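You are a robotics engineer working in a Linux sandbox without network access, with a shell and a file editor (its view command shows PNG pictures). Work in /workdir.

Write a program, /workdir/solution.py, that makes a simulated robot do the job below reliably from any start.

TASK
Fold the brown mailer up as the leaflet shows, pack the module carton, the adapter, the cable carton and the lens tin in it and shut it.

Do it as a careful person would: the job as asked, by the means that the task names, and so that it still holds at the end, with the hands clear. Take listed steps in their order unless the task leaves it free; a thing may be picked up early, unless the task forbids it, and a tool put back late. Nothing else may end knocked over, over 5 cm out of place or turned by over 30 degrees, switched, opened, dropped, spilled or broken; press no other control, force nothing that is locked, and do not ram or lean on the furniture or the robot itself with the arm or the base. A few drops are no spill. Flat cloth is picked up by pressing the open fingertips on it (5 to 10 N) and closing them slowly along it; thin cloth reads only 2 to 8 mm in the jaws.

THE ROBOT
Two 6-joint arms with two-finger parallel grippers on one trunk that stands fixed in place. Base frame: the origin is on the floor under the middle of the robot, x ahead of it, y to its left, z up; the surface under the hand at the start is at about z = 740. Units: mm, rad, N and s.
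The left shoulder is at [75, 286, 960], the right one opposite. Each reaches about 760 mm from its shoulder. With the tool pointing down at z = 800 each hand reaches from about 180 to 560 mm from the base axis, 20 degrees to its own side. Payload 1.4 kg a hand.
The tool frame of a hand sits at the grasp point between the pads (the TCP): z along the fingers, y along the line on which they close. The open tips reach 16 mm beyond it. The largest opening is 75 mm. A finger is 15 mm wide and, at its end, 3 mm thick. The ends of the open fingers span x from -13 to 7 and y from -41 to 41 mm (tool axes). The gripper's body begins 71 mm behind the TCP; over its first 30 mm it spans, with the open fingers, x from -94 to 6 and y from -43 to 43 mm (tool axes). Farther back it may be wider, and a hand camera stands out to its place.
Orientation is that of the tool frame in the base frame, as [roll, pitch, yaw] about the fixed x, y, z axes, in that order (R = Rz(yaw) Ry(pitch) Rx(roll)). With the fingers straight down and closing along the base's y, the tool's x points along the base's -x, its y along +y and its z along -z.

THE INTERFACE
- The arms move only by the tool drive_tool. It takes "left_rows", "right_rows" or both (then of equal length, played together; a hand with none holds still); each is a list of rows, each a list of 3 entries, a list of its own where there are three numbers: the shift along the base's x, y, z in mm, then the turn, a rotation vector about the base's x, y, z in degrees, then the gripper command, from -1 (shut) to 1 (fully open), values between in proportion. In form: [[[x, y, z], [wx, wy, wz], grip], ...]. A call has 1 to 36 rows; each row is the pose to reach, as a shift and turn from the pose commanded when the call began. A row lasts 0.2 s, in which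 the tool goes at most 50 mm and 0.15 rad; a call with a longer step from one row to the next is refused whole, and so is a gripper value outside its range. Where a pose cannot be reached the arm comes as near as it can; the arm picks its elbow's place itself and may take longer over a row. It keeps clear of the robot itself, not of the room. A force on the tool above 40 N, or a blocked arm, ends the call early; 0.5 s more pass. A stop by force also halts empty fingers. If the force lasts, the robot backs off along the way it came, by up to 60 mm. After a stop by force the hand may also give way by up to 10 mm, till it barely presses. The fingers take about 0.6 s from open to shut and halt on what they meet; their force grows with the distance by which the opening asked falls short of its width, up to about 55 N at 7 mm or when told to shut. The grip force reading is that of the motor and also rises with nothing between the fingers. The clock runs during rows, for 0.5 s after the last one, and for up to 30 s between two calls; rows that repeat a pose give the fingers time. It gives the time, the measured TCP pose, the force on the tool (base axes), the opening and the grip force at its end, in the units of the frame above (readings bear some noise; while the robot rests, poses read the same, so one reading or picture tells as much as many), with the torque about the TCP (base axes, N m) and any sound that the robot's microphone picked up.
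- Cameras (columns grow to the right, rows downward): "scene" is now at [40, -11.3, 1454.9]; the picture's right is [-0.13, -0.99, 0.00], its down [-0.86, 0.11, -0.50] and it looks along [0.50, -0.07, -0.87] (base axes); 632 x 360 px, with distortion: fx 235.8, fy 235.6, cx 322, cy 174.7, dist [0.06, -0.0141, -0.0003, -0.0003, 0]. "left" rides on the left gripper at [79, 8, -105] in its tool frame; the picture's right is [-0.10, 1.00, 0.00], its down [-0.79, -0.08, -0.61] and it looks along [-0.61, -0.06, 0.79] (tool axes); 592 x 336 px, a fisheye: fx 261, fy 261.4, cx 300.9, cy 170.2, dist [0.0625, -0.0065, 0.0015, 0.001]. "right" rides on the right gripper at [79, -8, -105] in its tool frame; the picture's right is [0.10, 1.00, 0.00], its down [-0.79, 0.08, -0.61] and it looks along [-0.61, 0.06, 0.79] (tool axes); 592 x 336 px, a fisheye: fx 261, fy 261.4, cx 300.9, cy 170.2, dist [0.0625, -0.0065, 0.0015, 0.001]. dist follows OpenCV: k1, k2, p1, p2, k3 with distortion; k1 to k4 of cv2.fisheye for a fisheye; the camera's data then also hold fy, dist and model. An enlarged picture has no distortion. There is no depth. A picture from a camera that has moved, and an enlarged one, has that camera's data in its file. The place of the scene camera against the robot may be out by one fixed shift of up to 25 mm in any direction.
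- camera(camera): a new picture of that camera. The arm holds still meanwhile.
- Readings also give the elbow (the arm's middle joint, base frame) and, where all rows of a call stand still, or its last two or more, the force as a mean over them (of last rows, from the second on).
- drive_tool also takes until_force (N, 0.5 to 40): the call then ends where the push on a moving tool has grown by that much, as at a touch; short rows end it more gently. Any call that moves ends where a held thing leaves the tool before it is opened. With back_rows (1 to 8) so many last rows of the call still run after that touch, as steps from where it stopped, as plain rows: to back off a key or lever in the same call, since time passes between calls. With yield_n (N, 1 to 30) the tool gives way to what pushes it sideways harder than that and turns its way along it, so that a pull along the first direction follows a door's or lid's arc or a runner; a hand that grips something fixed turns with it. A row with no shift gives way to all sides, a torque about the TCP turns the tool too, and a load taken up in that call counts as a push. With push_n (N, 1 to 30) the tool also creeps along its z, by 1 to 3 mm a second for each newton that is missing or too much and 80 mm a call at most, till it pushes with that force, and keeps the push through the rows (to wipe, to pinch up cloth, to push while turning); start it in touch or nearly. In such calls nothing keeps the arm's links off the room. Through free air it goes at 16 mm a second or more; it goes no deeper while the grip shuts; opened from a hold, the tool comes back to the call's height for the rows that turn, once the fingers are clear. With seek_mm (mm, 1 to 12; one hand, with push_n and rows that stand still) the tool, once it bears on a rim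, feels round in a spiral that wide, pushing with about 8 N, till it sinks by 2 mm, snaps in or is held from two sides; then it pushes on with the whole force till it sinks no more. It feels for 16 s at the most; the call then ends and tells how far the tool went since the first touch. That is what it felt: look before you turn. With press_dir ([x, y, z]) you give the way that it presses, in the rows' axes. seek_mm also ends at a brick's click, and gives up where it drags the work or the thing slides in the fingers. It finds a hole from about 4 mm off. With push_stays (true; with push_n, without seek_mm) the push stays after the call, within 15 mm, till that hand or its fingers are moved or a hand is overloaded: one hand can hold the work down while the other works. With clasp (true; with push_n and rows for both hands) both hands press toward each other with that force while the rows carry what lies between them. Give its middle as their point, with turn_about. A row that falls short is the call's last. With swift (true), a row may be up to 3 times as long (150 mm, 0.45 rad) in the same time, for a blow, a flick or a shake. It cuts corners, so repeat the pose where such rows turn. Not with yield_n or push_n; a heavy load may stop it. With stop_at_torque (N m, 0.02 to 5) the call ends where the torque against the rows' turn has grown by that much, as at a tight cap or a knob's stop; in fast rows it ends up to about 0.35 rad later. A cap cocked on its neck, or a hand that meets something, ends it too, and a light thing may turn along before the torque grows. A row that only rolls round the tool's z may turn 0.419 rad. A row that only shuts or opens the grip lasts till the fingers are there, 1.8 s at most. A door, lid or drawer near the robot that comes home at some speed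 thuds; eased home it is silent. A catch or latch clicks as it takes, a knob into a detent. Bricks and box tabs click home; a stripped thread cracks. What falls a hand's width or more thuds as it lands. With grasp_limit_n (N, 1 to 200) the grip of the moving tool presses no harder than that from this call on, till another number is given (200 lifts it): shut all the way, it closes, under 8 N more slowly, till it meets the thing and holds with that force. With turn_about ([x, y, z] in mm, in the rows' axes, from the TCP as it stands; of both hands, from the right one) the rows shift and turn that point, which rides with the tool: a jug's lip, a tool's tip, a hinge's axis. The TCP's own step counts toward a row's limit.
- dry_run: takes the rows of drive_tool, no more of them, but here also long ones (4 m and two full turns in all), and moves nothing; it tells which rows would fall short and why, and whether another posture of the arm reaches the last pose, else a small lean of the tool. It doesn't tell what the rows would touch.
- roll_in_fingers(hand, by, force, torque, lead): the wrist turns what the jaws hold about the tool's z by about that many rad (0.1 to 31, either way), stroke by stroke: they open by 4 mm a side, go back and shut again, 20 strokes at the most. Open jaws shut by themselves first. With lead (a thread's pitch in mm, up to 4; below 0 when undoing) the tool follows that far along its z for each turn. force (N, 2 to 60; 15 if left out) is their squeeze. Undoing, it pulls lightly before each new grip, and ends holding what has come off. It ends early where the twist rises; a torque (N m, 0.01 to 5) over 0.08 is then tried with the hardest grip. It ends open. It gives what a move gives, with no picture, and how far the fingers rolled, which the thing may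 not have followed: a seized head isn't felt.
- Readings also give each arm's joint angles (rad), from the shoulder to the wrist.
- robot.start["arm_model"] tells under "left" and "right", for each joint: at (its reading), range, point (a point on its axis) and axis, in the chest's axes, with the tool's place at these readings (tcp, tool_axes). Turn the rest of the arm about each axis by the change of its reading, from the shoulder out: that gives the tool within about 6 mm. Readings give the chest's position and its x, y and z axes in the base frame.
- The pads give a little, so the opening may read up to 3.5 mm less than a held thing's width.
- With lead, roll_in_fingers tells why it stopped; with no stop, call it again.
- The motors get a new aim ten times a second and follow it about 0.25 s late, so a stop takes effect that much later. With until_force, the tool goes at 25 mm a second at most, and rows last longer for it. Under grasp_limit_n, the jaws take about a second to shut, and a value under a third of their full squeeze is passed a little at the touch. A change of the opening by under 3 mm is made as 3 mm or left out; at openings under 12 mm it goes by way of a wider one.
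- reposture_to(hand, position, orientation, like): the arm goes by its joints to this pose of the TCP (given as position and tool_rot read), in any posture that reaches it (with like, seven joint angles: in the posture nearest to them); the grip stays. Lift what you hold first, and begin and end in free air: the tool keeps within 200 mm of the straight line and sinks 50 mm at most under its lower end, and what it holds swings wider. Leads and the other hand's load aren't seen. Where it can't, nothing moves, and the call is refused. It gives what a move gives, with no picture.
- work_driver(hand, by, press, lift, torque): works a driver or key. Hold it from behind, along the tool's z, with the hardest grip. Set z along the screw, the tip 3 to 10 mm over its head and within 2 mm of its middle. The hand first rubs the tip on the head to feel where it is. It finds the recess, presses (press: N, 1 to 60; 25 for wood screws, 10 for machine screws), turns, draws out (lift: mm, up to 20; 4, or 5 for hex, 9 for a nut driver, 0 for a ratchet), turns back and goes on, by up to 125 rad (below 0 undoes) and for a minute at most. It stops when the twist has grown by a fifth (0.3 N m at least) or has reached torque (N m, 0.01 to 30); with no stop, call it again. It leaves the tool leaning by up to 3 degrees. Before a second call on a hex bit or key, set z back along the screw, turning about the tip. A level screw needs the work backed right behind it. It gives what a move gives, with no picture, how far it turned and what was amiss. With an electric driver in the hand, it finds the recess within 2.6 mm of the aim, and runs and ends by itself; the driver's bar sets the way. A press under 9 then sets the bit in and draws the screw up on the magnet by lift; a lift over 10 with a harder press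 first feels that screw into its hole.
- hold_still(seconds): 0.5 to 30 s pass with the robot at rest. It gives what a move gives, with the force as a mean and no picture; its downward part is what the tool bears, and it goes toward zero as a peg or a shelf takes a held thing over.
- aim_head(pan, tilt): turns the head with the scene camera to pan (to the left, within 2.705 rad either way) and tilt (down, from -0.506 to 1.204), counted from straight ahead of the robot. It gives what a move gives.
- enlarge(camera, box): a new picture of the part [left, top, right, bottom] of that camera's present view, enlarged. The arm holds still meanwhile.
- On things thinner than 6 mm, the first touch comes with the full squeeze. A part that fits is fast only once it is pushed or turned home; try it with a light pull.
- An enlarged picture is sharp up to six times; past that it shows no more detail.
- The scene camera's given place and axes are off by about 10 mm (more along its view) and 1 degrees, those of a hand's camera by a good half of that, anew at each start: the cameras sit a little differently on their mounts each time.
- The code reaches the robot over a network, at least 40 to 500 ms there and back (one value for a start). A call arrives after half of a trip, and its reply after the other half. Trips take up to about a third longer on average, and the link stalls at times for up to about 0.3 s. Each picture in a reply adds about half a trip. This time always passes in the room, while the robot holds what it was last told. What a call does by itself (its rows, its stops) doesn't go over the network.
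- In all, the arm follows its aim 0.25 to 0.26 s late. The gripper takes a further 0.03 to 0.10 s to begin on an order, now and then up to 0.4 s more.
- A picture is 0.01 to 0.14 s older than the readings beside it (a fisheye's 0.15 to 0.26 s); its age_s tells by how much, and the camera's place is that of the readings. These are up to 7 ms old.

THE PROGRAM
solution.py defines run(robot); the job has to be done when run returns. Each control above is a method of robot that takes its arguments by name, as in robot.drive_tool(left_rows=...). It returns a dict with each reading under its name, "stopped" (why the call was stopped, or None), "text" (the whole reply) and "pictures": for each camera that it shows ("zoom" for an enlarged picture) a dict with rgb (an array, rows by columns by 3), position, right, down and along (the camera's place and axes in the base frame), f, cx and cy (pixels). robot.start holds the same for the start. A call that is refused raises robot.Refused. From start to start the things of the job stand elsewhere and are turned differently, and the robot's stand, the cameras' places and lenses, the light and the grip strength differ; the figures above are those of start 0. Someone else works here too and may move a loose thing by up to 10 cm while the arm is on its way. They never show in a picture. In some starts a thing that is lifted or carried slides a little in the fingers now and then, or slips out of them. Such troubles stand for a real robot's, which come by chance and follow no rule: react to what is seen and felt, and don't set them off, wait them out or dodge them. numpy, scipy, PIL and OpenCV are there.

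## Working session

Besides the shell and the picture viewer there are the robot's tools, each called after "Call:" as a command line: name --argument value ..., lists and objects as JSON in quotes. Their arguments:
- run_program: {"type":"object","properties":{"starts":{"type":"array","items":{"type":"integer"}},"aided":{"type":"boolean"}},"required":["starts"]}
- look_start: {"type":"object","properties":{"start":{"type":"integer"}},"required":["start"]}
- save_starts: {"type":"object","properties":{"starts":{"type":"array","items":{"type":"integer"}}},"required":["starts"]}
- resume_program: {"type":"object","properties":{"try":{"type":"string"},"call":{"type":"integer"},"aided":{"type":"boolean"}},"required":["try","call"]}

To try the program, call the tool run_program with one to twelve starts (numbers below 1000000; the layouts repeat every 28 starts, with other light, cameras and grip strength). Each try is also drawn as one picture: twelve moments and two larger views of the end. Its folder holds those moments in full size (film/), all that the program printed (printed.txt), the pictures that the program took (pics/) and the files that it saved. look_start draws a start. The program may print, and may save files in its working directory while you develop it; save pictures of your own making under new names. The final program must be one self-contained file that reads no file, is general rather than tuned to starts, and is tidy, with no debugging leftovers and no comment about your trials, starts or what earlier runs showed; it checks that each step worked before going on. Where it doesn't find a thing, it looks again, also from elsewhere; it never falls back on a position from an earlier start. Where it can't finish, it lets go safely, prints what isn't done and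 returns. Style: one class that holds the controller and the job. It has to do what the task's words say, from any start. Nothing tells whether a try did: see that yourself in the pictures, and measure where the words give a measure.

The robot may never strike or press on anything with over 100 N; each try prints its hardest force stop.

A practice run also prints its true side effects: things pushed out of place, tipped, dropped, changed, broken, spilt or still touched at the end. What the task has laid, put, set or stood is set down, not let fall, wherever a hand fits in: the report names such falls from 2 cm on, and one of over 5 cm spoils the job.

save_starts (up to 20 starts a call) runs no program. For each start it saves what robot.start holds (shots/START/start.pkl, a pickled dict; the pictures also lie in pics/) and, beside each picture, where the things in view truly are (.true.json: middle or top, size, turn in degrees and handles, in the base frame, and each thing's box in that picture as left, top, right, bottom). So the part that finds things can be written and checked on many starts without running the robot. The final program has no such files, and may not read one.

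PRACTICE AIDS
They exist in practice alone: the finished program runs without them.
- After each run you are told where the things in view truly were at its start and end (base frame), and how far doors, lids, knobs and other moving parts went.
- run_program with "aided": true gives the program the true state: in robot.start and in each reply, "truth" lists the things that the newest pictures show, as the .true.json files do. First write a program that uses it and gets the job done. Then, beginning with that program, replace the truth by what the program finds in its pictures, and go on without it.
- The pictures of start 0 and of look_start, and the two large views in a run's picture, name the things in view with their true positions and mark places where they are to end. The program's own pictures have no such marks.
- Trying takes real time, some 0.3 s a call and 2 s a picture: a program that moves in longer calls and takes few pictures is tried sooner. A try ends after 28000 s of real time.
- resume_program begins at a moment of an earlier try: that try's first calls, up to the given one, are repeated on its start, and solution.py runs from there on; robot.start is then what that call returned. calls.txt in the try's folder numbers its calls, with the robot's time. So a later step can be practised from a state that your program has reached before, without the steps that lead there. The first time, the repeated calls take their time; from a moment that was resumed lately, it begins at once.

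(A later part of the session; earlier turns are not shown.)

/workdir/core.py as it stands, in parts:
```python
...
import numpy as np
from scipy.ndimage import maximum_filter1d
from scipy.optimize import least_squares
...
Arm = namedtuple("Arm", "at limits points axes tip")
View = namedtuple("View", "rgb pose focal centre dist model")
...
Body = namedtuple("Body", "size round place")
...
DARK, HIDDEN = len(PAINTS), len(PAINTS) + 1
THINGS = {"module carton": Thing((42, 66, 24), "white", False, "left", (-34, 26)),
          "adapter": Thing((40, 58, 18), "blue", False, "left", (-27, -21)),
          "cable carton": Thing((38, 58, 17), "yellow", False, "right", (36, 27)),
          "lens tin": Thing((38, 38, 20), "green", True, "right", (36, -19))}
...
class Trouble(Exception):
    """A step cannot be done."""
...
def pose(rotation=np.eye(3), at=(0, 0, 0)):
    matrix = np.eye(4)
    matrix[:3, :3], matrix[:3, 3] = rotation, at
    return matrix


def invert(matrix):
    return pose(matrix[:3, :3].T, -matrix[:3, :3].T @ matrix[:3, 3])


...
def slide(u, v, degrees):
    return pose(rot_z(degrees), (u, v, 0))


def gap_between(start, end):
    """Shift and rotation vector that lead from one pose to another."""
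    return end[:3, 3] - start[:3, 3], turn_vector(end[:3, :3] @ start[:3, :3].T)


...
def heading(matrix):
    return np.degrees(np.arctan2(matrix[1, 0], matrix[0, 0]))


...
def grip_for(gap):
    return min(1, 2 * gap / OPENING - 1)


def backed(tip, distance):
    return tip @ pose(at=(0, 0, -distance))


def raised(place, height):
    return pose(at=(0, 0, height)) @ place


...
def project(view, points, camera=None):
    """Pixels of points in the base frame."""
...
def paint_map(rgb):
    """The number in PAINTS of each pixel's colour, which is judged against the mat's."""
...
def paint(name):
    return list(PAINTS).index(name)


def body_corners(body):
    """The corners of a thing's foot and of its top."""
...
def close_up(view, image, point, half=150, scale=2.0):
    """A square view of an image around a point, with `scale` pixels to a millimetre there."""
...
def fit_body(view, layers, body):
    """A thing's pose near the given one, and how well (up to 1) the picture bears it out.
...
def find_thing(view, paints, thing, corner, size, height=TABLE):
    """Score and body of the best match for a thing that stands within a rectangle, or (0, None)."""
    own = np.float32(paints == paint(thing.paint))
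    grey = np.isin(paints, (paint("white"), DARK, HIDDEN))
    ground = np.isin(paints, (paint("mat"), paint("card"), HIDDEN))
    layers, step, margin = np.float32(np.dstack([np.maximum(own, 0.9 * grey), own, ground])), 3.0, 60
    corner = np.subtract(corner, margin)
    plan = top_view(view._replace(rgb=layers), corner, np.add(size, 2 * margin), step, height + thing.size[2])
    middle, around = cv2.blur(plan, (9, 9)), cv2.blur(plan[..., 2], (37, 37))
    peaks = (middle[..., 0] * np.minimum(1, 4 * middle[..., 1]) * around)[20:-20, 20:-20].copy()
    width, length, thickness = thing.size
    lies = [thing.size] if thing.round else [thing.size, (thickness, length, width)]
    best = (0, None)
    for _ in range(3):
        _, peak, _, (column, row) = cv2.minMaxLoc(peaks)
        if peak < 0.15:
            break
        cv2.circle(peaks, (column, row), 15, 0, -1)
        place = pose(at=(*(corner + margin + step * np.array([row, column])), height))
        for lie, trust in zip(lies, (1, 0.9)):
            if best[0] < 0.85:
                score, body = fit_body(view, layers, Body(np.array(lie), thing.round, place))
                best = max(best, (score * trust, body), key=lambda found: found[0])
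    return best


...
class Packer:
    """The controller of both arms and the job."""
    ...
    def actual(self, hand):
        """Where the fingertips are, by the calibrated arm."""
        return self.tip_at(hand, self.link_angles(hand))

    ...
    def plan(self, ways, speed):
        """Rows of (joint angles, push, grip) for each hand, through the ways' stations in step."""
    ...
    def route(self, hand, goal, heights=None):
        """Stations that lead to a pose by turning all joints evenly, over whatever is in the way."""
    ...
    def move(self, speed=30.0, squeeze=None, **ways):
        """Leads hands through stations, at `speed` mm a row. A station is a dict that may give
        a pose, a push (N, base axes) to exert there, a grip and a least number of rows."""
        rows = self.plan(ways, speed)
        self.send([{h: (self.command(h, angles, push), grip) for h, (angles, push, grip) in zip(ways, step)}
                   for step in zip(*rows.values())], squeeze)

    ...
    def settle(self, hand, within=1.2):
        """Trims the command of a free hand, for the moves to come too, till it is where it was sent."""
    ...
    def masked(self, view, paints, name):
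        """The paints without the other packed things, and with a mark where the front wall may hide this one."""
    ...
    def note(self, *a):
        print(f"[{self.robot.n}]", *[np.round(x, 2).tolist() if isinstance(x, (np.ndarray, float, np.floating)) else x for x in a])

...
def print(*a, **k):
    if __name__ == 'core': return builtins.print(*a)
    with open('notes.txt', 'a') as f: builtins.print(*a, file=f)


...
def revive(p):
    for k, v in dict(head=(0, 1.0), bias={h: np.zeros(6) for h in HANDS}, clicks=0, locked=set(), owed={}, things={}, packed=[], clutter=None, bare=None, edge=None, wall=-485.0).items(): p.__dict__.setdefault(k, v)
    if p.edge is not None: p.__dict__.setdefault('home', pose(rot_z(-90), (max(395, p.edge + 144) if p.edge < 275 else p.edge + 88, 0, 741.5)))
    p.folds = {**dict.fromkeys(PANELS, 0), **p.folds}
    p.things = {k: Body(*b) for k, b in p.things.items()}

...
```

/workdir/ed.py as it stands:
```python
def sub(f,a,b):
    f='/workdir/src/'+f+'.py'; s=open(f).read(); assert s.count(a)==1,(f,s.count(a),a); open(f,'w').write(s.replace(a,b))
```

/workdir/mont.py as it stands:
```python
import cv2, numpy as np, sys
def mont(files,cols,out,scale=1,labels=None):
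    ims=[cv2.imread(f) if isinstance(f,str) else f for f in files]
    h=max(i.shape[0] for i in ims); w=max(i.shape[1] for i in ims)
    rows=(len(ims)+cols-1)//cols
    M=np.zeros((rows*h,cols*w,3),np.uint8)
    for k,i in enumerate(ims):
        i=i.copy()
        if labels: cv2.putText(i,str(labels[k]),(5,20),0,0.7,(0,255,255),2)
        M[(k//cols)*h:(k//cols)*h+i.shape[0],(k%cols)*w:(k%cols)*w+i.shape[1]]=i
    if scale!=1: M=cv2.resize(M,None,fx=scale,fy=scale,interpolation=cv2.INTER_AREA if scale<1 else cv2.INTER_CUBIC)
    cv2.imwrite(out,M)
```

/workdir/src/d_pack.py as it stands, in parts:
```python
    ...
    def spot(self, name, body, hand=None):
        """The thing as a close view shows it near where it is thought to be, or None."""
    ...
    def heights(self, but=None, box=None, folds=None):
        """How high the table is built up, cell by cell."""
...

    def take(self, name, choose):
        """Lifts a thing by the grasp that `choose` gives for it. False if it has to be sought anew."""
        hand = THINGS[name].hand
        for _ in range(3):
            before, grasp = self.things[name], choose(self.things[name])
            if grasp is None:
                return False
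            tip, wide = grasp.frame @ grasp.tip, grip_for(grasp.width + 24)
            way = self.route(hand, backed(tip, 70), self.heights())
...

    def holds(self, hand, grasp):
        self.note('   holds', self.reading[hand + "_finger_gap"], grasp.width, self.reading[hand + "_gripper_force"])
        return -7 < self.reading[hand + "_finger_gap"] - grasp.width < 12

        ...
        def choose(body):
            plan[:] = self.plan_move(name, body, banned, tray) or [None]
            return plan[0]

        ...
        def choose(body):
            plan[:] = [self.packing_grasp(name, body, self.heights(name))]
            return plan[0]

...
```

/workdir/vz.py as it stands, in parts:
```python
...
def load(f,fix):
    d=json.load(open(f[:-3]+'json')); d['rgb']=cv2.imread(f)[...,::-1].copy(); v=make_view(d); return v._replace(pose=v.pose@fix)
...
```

View /workdir/tmp/m.png

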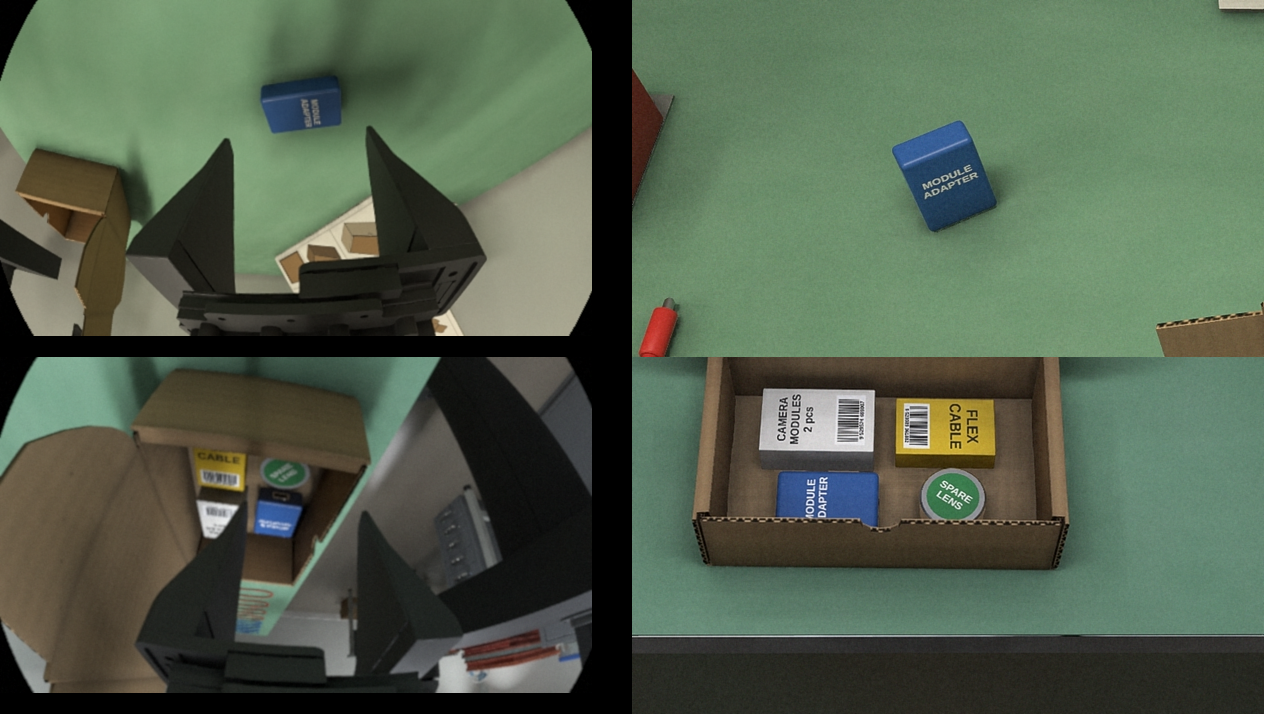

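```bash
cd /workdir && cat vz.py | head -40; grep -h holds runs/07[0-9]_*/notes.txt | awk '{d=$3-$4; if (d<-7||d>12) print}' | head; cat lib.py | head -40
```

```text
from core import *
import pickle,json,time
from mont import mont
np.set_printoptions(precision=1,suppress=True,linewidth=200)
LONG={short(n if n!='tuck' else 'tuck flap').replace('wing','W'):n for n in PANELS}
def folds(**k): return {LONG[a]:b for a,b in k.items()}
def load(f,fix):
    d=json.load(open(f[:-3]+'json')); d['rgb']=cv2.imread(f)[...,::-1].copy(); v=make_view(d); return v._replace(pose=v.pose@fix)
def draw(v,box,F,k=2):
    im=cv2.resize(v.rgb[...,::-1],None,fx=k,fy=k,interpolation=cv2.INTER_CUBIC)
    for p in seen_rims(v,panel_poses(box,F),list(PANELS))[0]: cv2.circle(im,np.int32((p+0.5)*k*16-8).tolist(),10,(255,255,0),-1,cv2.LINE_AA,4)
    return im

[60]    holds 0.0 40 0.0
[60]    holds 0.0 40 0.0
[401]    holds 0.0 38 13.9
[401]    holds 0.0 38 13.9
[321]    holds 0.0 58 13.9
[321]    holds 0.0 58 13.9
[43]    holds 0.0 38 10.0
[43]    holds 0.0 38 10.0
import numpy as np, cv2, pickle, time, json
from scipy.spatial.transform import Rotation as Ro
from scipy.optimize import least_squares
def rv(v): return cv2.Rodrigues(np.asarray(v,float))[0]
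def logm(R): return Ro.from_matrix(R).as_rotvec()
def Rx(d): return rv([np.radians(d),0,0])
def Ry(d): return rv([0,np.radians(d),0])
def Rz(d): return rv([0,0,np.radians(d)])
def T(R=np.eye(3),p=(0,0,0)):
    M=np.eye(4); M[:3,:3]=R; M[:3,3]=p; return M
def inv(M): return T(M[:3,:3].T,-M[:3,:3].T@M[:3,3])
def ap(M,P): return np.asarray(P,float)@M[:3,:3].T+M[:3,3]
DOWN=np.diag([-1.,1,-1])
J=[0,1,3,4,5,6]
def read_pose(r,h): return T(Ro.from_euler('xyz',r[h+'_tool_rot']).as_matrix(),r[h+'_position'])
def read_q(r,h): return np.array(r[h+'_joint angles'])[J]
class Arm:
    def __init__(s,m,chest):
        s.at=np.array(m['at'])[J]; s.lim=np.array(m['range'])[J]
        s.pt=np.array(m['point'])[J]+chest; a=np.array(m['axis'])[J]; s.ax=a/np.linalg.norm(a,axis=1)[:,None]
        R=np.array(m['tool_axes']).T; u,_,v=np.linalg.svd(R); s.T0=T(u@v,np.array(m['tcp'])+chest)
    def chain(s,q):
        M=np.eye(4); P=[];A=[]
        for i in range(6):
            P.append(ap(M,s.pt[i])); A.append(M[:3,:3]@s.ax[i])
            R=rv(s.ax[i]*(q[i]-s.at[i])); M=M@T(R,s.pt[i]-R@s.pt[i])
        return M@s.T0,np.array(P),np.array(A)
    def fk(s,q): return s.chain(q)[0]
    def jac(s,q):
        M,P,A=s.chain(q); return np.vstack([np.cross(A,M[:3,3]-P).T,A.T]),M
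    def ik(s,G,q0,n=40):
        q=np.array(q0,float); W=np.array([1,1,1,200,200,200.])
        for _ in range(n):
            Jm,M=s.jac(q); e=np.r_[G[:3,3]-M[:3,3],logm(G[:3,:3]@M[:3,:3].T)]*W
            if np.abs(e).max()<0.02: break
            Jw=Jm*W[:,None]; d=np.linalg.solve(Jw.T@Jw+25*np.eye(6),Jw.T@e)
            q=np.clip(q+d*min(1,0.4/max(np.abs(d).max(),1e-9)),s.lim[:,0],s.lim[:,1])
        return q,np.linalg.norm(e)
class Cam:
    def __init__(s,d):
```

```bash
cd /workdir && grep -H holds runs/07[0-9]_*/notes.txt | awk '{d=$3-$4; if (d<-7||d>12) print}' | uniq; cat > ld.py <<'P'
from vz import *
import glob
def state(run,start,mark):
    n,d=pickle.load(open(f'runs/{run:03d}_start{start}/mark_{mark}.pkl','rb'))
    p=Packer.__new__(Packer); p.__dict__.update(d)
    class R: n=0; known={}; fresh={}; truth=[]
    p.robot=R()
    p.arms={h:Arm(*a) for h,a in p.arms.items()}; p.true={h:Arm(*a) for h,a in p.true.items()}; p.scene=View(*p.scene); revive(p)
    return p
def pics(run,start):
    """call number -> picture file"""
    L=pickle.load(open(f'runs/{run:03d}_start{start}/log.pkl','rb'))
    calls=[n for n,name,k,r in L if name in('camera','enlarge')]
    fs=[f for f in sorted(glob.glob(f'runs/{run:03d}_start{start}/pics/*.png'),key=lambda f:int(f.split('/')[-1].split('_')[0])) if not f.split('/')[-1].startswith('000')]
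    return L,calls,fs
COL=np.array([(60,160,60),(60,100,150),(255,255,255),(255,80,0),(0,230,230),(0,255,0),(0,0,255),(0,0,0),(200,0,200)],np.uint8)
P
python3 - <<'P'
from ld import *
L,calls,fs=pics(77,19); print(len(calls),len(fs),calls[-5:],fs[-5:])
p=state(77,19,'packing_the_cable_carton')
v=load('runs/077_start19/pics/553_zoom.png',p.head_fix)
pm=paint_map(v.rgb); m=p.masked(v,pm,'lens tin')
cv2.imwrite('tmp/m.png',np.vstack([np.hstack([v.rgb[...,::-1],COL[pm]]),np.hstack([COL[m],COL[m]*0])])[:540])
P
```

```text
runs/072_start10/notes.txt:[60]    holds 0.0 40 0.0
runs/072_start12/notes.txt:[401]    holds 0.0 38 13.9
runs/077_start23/notes.txt:[321]    holds 0.0 58 13.9
runs/077_start3/notes.txt:[43]    holds 0.0 38 10.0
149 149 [515, 517, 518, 519, 525] ['runs/077_start19/pics/561_right.png', 'runs/077_start19/pics/563_scene.png', 'runs/077_start19/pics/564_zoom.png', 'runs/077_start19/pics/565_zoom.png', 'runs/077_start19/pics/571_zoom.png']
```

View /workdir/tmp/m.png

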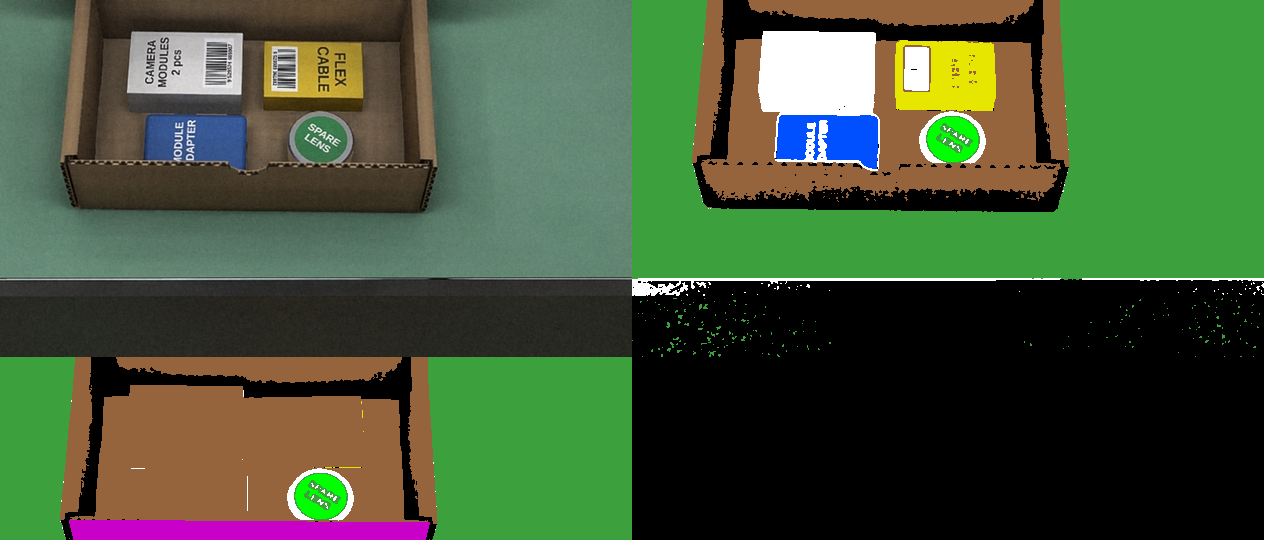

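```bash
cd /workdir && python3 - <<'P'
from ld import *
p=state(77,19,'packing_the_cable_carton')
v=load('runs/077_start19/pics/553_zoom.png',p.head_fix)
pm=paint_map(v.rgb); m=p.masked(v,pm,'lens tin')
th=THINGS['lens tin']
s,b=find_thing(v,m,th,(357,-82),(90,90),743); print(s,b.place[:3,3])
im=v.rgb[...,::-1].copy()
for place,c in ((b.place,(0,0,255)),(pose(at=(402.5,-37.6,743)),(255,255,0))):
    for pts in body_corners(b._replace(place=place)):
        cv2.polylines(im,[np.int32(project(v,pts))],True,c,1)
own = np.float32(m == paint(th.paint)); grey = np.isin(m, (paint("white"), DARK, HIDDEN)); ground = np.isin(m, (paint("mat"), paint("card"), HIDDEN))
layers=np.float32(np.dstack([np.maximum(own, 0.9 * grey), own, ground]))
for x in range(380,415,5):
    print(x,fit_body(v,layers,Body(np.array(th.size),True,pose(at=(x,-37,743))))[0], fit_body(v,layers,Body(np.array(th.size),True,pose(at=(x,-37,743))))[1].place[:2,3])
near=close_up(v,layers,np.array([402,-37,763.]))
cv2.imwrite('tmp/m.png',np.hstack([cv2.resize(im[60:260,220:420],(400,400)),cv2.resize(np.uint8(near.rgb*255),(400,400))]))
P
sed -n '/^def climb/,/^$/p' src/aa_card.py
```

```text
0.6587668666091251 [386.7 -34.3 743. ]
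380 0.6606168739830063 [386.3 -35.7]
385 0.6583603803314118 [386.  -36.7]
390 0.9183613587617994 [401.3 -37.3]
395 0.916413584953204 [401.3 -37.3]
400 0.9181845855343684 [401.3 -37.3]
405 0.9163776877185823 [401.3 -37.3]
410 0.9183697561276138 [401.3 -37.3]
def climb(score, start, steps):
    """Steps along one axis at a time, with ever shorter steps, to where the score is highest."""
    place, best = np.array(start, float), score(start)
    for step in (np.diag(steps), np.diag(steps) / 3):
        for _ in range(12):
            value, index = max((score(place + move), i) for i, move in enumerate([*step, *-step]))
            if value <= best:
                break
            place, best = place + [*step, *-step][index], value
    return place
```

View /workdir/tmp/m.png

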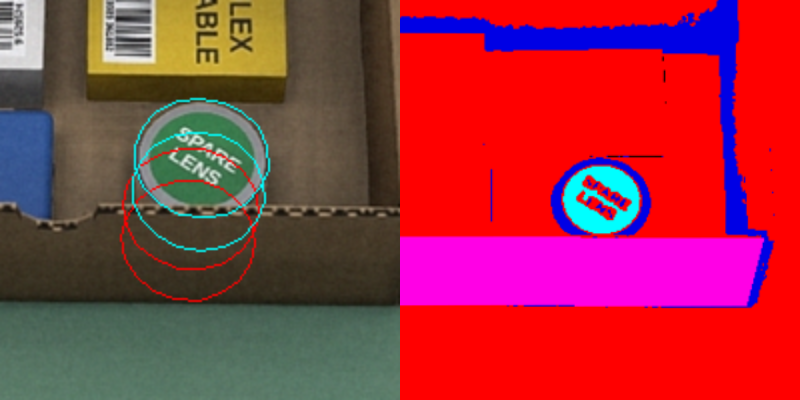

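```bash
cd /workdir && python3 - <<'P'
from ed import sub
sub('ab_items','''        cv2.circle(peaks, (column, row), 15, 0, -1)
        place = pose(at=(*(corner + margin + step * np.array([row, column])), height))
''','''        cv2.circle(peaks, (column, row), 15, 0, -1)
        cell = np.add((row, column), 10) + center_of_mass(plan[row + 10:row + 31, column + 10:column + 31, 1])
        place = pose(at=(*(corner + step * cell), height))
''')
sub('a_head','from scipy.ndimage import maximum_filter1d','from scipy.ndimage import center_of_mass, maximum_filter1d')
s=open('src/d_pack.py').read()
a=s.index('    def take(self, name, choose):'); b=s.index('    def holds(self')
s=s[:a]+'''    def stays(self, name, hand, within):
        """Follows a thing with a hand's camera; whether it lies where it did, within so many mm and degrees."""
        before = self.things[name]
        body = self.spot(name, before, hand)
        if body is None:
            raise Trouble(f"the {name} is no longer where it was")
        change = invert(before.place) @ body.place
        angle = 0 if body.round else (heading(change) + 90) % 180 - 90
        self.things[name] = body._replace(place=before.place @ slide(*change[:2, 3], angle))
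        return max(np.linalg.norm(change[:2, 3]), abs(angle)) < within and (body.size == before.size).all()

    def reach_for(self, name, choose):
        """Brings the open fingers close over a thing. Gives the grasp and its pose in the thing's frame."""
        hand = THINGS[name].hand
        for _ in range(4):
            grasp = choose(self.things[name])
            if grasp is None:
                break
            hold, wide = invert(self.things[name].place) @ grasp.frame @ grasp.tip, grip_for(grasp.width + 24)
            way = self.route(hand, backed(self.things[name].place @ hold, 70), self.heights())
            self.move(speed=40, **{hand: [dict(station, grip=wide, rows=1) for station in way] + [dict(rows=2)]})
            if self.stays(name, hand, 11):
                self.move(speed=20, **{hand: [dict(pose=backed(self.things[name].place @ hold, 35))]})
                self.settle(hand, 1.5)
                if self.stays(name, hand, 6):
                    return grasp, hold
        raise Trouble(f"the hand cannot get at the {name}")

    def take(self, name, choose):
        """Lifts a thing by the grasp that `choose` gives for it."""
        hand = THINGS[name].hand
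        grasp, hold = self.reach_for(name, choose)
        tip = self.things[name].place @ hold
        self.move(speed=8, **{hand: [dict(pose=tip), dict(rows=1)]})
        self.note('   down', gap_between(tip, self.actual(hand))[0], [x['centre'] for x in self.robot.truth or [] if x['name'] == name])
        if self.actual(hand)[2, 3] > tip[2, 3] + 6:
            raise Trouble(f"the fingers do not get down beside the {name}")
        self.move(squeeze=25, **{hand: [dict(grip=-1, rows=1), dict(rows=6)]})
        self.check_hold(name, grasp)
        self.move(speed=10, **{hand: [dict(pose=raised(tip, 35))]})
        self.check_hold(name, grasp)

    def check_hold(self, name, grasp):
        if not self.holds(THINGS[name].hand, grasp):
            raise Trouble(f"the {name} is not well between the fingers")

'''+s[b:]
open('src/d_pack.py','w').write(s)
P
sed -n '/def withdraw/,/def guarded/p' src/f_job.py >/dev/null; cat src/e_slide.py
```

```text
    # ------------------------------------------------------------ bringing the blank to where it can be folded

    def rank_pushes(self, goal):
        """The pushes that can be made, by how near they and a further one bring the blank to its goal."""
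        bases = [spot_of(self.true[hand].points[0]) for hand in HANDS]
        rim = spot_of(outline_marks(OUTLINE, 25)[0] - BLANK_MIDDLE)
        things = patch(*(body_corners(body)[0] for body in self.things.values()))
        fixtures = self.clutter + things * (1 - patch([(0, -300), (0, 300), (900, 300), (900, -300)]))

        def within_reach(tips):
            near = np.zeros(len(tips), bool)
            for base in bases:
                outward = np.cos(np.angle((tips[:, -1] - tips[:, 0]) / (tips[:, -1] - base)))
                near |= np.abs(tips - base).max(1) < np.interp(outward, (0.2, 0.45, 0.8), (610, 520, 470))
            return near & (tips.real.min(1) > max(300, self.edge + 22))

        def crowding(layer, spots, margin):
            room = cv2.distanceTransform(np.uint8(layer == 0), cv2.DIST_L2, 3) * MAP_STEP
            depth = np.maximum(0, margin - room[tuple(np.moveaxis(cells(point_of(spots)), -1, 0))]).max(2)
            return np.maximum(0, depth[:, 1:] - depth[:, :1]).mean(1)

        middles, yaws, tips = pushed(*blank_state(self.box), slice(None))
        rims = middles[..., None] + np.exp(1j * yaws)[..., None] * rim
        costs = (0.35 * blank_miss(middles[:, -1], yaws[:, -1], goal) + 0.04 * PUSHES.length
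                 + 6 * crowding(fixtures, rims, 30) + crowding(things, rims, 15)
                 + 3 * np.maximum(0, min(self.edge + 110, middles[0, 0].real) - middles.real.min(1)))
        usable = np.flatnonzero(within_reach(tips))
        for index in usable:
            state = middles[index, -1], yaws[index, -1]
            later, turned, tips = pushed(*state, [0, 3, 6])
            misses = blank_miss(later[:, -1], turned[:, -1], goal) + 4 + 0.08 * PUSHES.length
            costs[index] += misses[within_reach(tips)].min(initial=blank_miss(*state, goal))
        return usable[np.argsort(costs[usable])]

    def pushing_hand(self, tips, facing):
        """A hand and its rotation for a push along these places. Its flat side is toward the card,
        and it leans so that the fingertip does not dig into the table."""
        heights, points = self.heights(), point_of(tips)
        ways = unit(np.gradient(points, axis=0))
        for reaching, trailing in [(0, 10), (0, 0), (0, 20), (18, 10), (18, 0), (32, 0)]:
            options = []
            for hand, spin in product(HANDS, range(0, 360, 30)):
                outward = np.degrees(np.angle(tips.mean() - spot_of(self.true[hand].points[0])))
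                rotation = (turn(np.radians(trailing) * np.cross(UP, ways[4])) @ rot_z(outward) @ rot_y(-reaching)
                            @ rot_z(spin) @ aim(-UP, (-1, 0, 0)))
                places, postures = [pose(rotation, point) for point in points], []
                if (abs(np.angle(spot_of(rotation[:, 0]) / facing)) > 1.7 or min(map(self.off_wall, places)) < 0
                        or min(headroom(heights, place, 0) for place in places) < -8):
                    continue
                for index, height in [(-1, 45), (-1, 0), (4, 0), (0, 0), (0, 45)]:
                    postures.append(self.posture(hand, raised(places[index], height), 0.15))
                    if postures[-1] is None or digging(self.true[hand], postures[-1], ways[index]) > 0.5 + height:
                        break
                else:
                    if np.abs(np.diff(postures, axis=0)).max() < 1.5:
                        options.append((np.abs(postures).max(0)[5] - 2 * min(np.min(postures, axis=0)[2], 1.3), hand, rotation))
            if options:
                return min(options, key=lambda option: option[0])[1:]
        return None

    def choose_push(self):
        """The best push for which there is a hand and room, or room can be made: the blank's places and
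        the fingertip's along it, the hand with its rotation, and the cells that have to be free."""
        (middle, yaw), stuck, tries = blank_state(self.box), set(), 0
        courses = pushed(middle, yaw, slice(None))
        for index in self.rank_pushes(self.home):
            middles, yaws, tips = (stages[index] for stages in courses)
            places = [blank_at(*state) for state in zip(middles, yaws)]
            swept = widened(patch(*(flat(place, OUTLINE) for place in places)), 5)
            astray = self.in_the_way(swept)
            if stuck.intersection(astray):
                continue
            tries += 1
            if tries > 60:
                break
            tips = np.r_[middle + np.exp(1j * yaw) * PUSHES.landing[index], tips]
            choice = self.pushing_hand(tips, (tips[1] - tips[0]) * np.exp(1j * (yaws[3] - yaw)))
            if choice is not None:
                banned = np.maximum(widened(swept, 25), self.elbow_room())
                stuck.update(name for name in astray if not self.plan_move(name, self.things[name], banned, (self.home, TRAY)))
                if not stuck.intersection(astray):
                    return places, tips, *choice, astray, banned
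        raise Trouble("the flat mailer is out of reach")

    def push_blank(self):
        """Makes a push toward the blank's place with a fingertip on the table, or makes room for it."""
        places, tips, hand, rotation, astray, banned = self.choose_push()
        if astray:
            return self.move_off(astray, banned)
        part = tip_corner(rotation, -UP)
        stations = [pose(rotation, point - rotation @ part * UP) for point in point_of(tips)]
        self.come(hand, dict(pose=raised(stations[0], 45), grip=-1), dict(pose=raised(stations[0], 10)))
        self.settle(hand, 2.5)
        self.go(hand, 4, dict(pose=stations[0], push=-2.5 * UP))
        self.go(hand, 9, *[dict(pose=station, push=point_of(2.5 * step / abs(step), -2.5))
                           for station, step in zip(stations[1:], np.diff(tips))], dict(rows=2))
        self.tell(f'push {abs(tips[-1] - tips[1]):.0f}', [hand])
        back = places[-1][:3, :3] @ places[0][:3, :3].T @ point_of(0.8 * (tips[0] - tips[1]), 3)
        self.go(hand, 12, dict(pose=pose(at=back) @ self.actual(hand), push=(0, 0, 0)))
        self.let_go(hand, 40)
        self.box = places[-1]
        self.note('meant', self.box[:2, 3], heading(self.box))

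    def slide_blank(self):
        for _ in range(25):
            if blank_miss(*blank_state(self.box), self.home) < 9:
                return
            self.guarded("pushing the flat mailer", self.push_blank)
            self.inspect({})
        raise Trouble("the flat mailer cannot be brought to its place")

    def place_blank(self):
        """Clears the things away and pushes the blank to the middle, its front wall toward the robot:
        either with room for a finger on the table before it, or out over the table's edge."""
        self.survey()
        ahead = max(395, self.edge + 144) if self.edge < 275 else self.edge + 88
        self.home = pose(rot_z(-90), (ahead, np.clip(self.wall + 495, 0, 20), TABLE + CARD / 2))
        self.slide_blank()
        self.clear_workplace()
        self.calibrate()
        self.mark('ready')

    def strayed(self):
        change = invert(self.home) @ self.box
        return np.linalg.norm(change[:2, 3] * (0.6, 1)) > 16 or abs(heading(change)) > 5.5

    def put_back(self):
        """Brings a mailer that has been shifted back to its place."""
        if self.folded(76, "front wall"):
            self.guarded("sliding the mailer back", self.realign)
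            self.inspect({})
        elif not self.folded(20, "front wall"):
            self.slide_blank()
        if not self.locked:
            self.clear_workplace()

    def realign(self):
        """Takes the mailer by its standing front wall and slides it back to its place."""
        for hand in sorted(HANDS, key=lambda h: SIDE[h] * self.box[1, 3]):
            tip = pose(tilt(hand, 5, 0, 90), (SIDE[hand] * 35, -57, 38))
            start, end = self.box @ tip, self.home @ tip
            if all(self.posture(hand, place, 0.05, False) is not None for place in (raised(start, 50), start, end)):
                self.come(hand, dict(pose=raised(start, 50), grip=grip_for(32)))
                self.go(hand, 10, dict(pose=start))
                self.pinch(hand, dict(grip=-1, rows=4))
                self.go(hand, 8, dict(pose=end, push=-UP))
                self.settle(hand, 4)
                self.box = self.home
                self.go(hand, 15, dict(grip=grip_for(20), push=(0, 0, 0), rows=3), dict(pose=raised(end, 55)))
                return
        raise Trouble("the mailer is out of reach")
```

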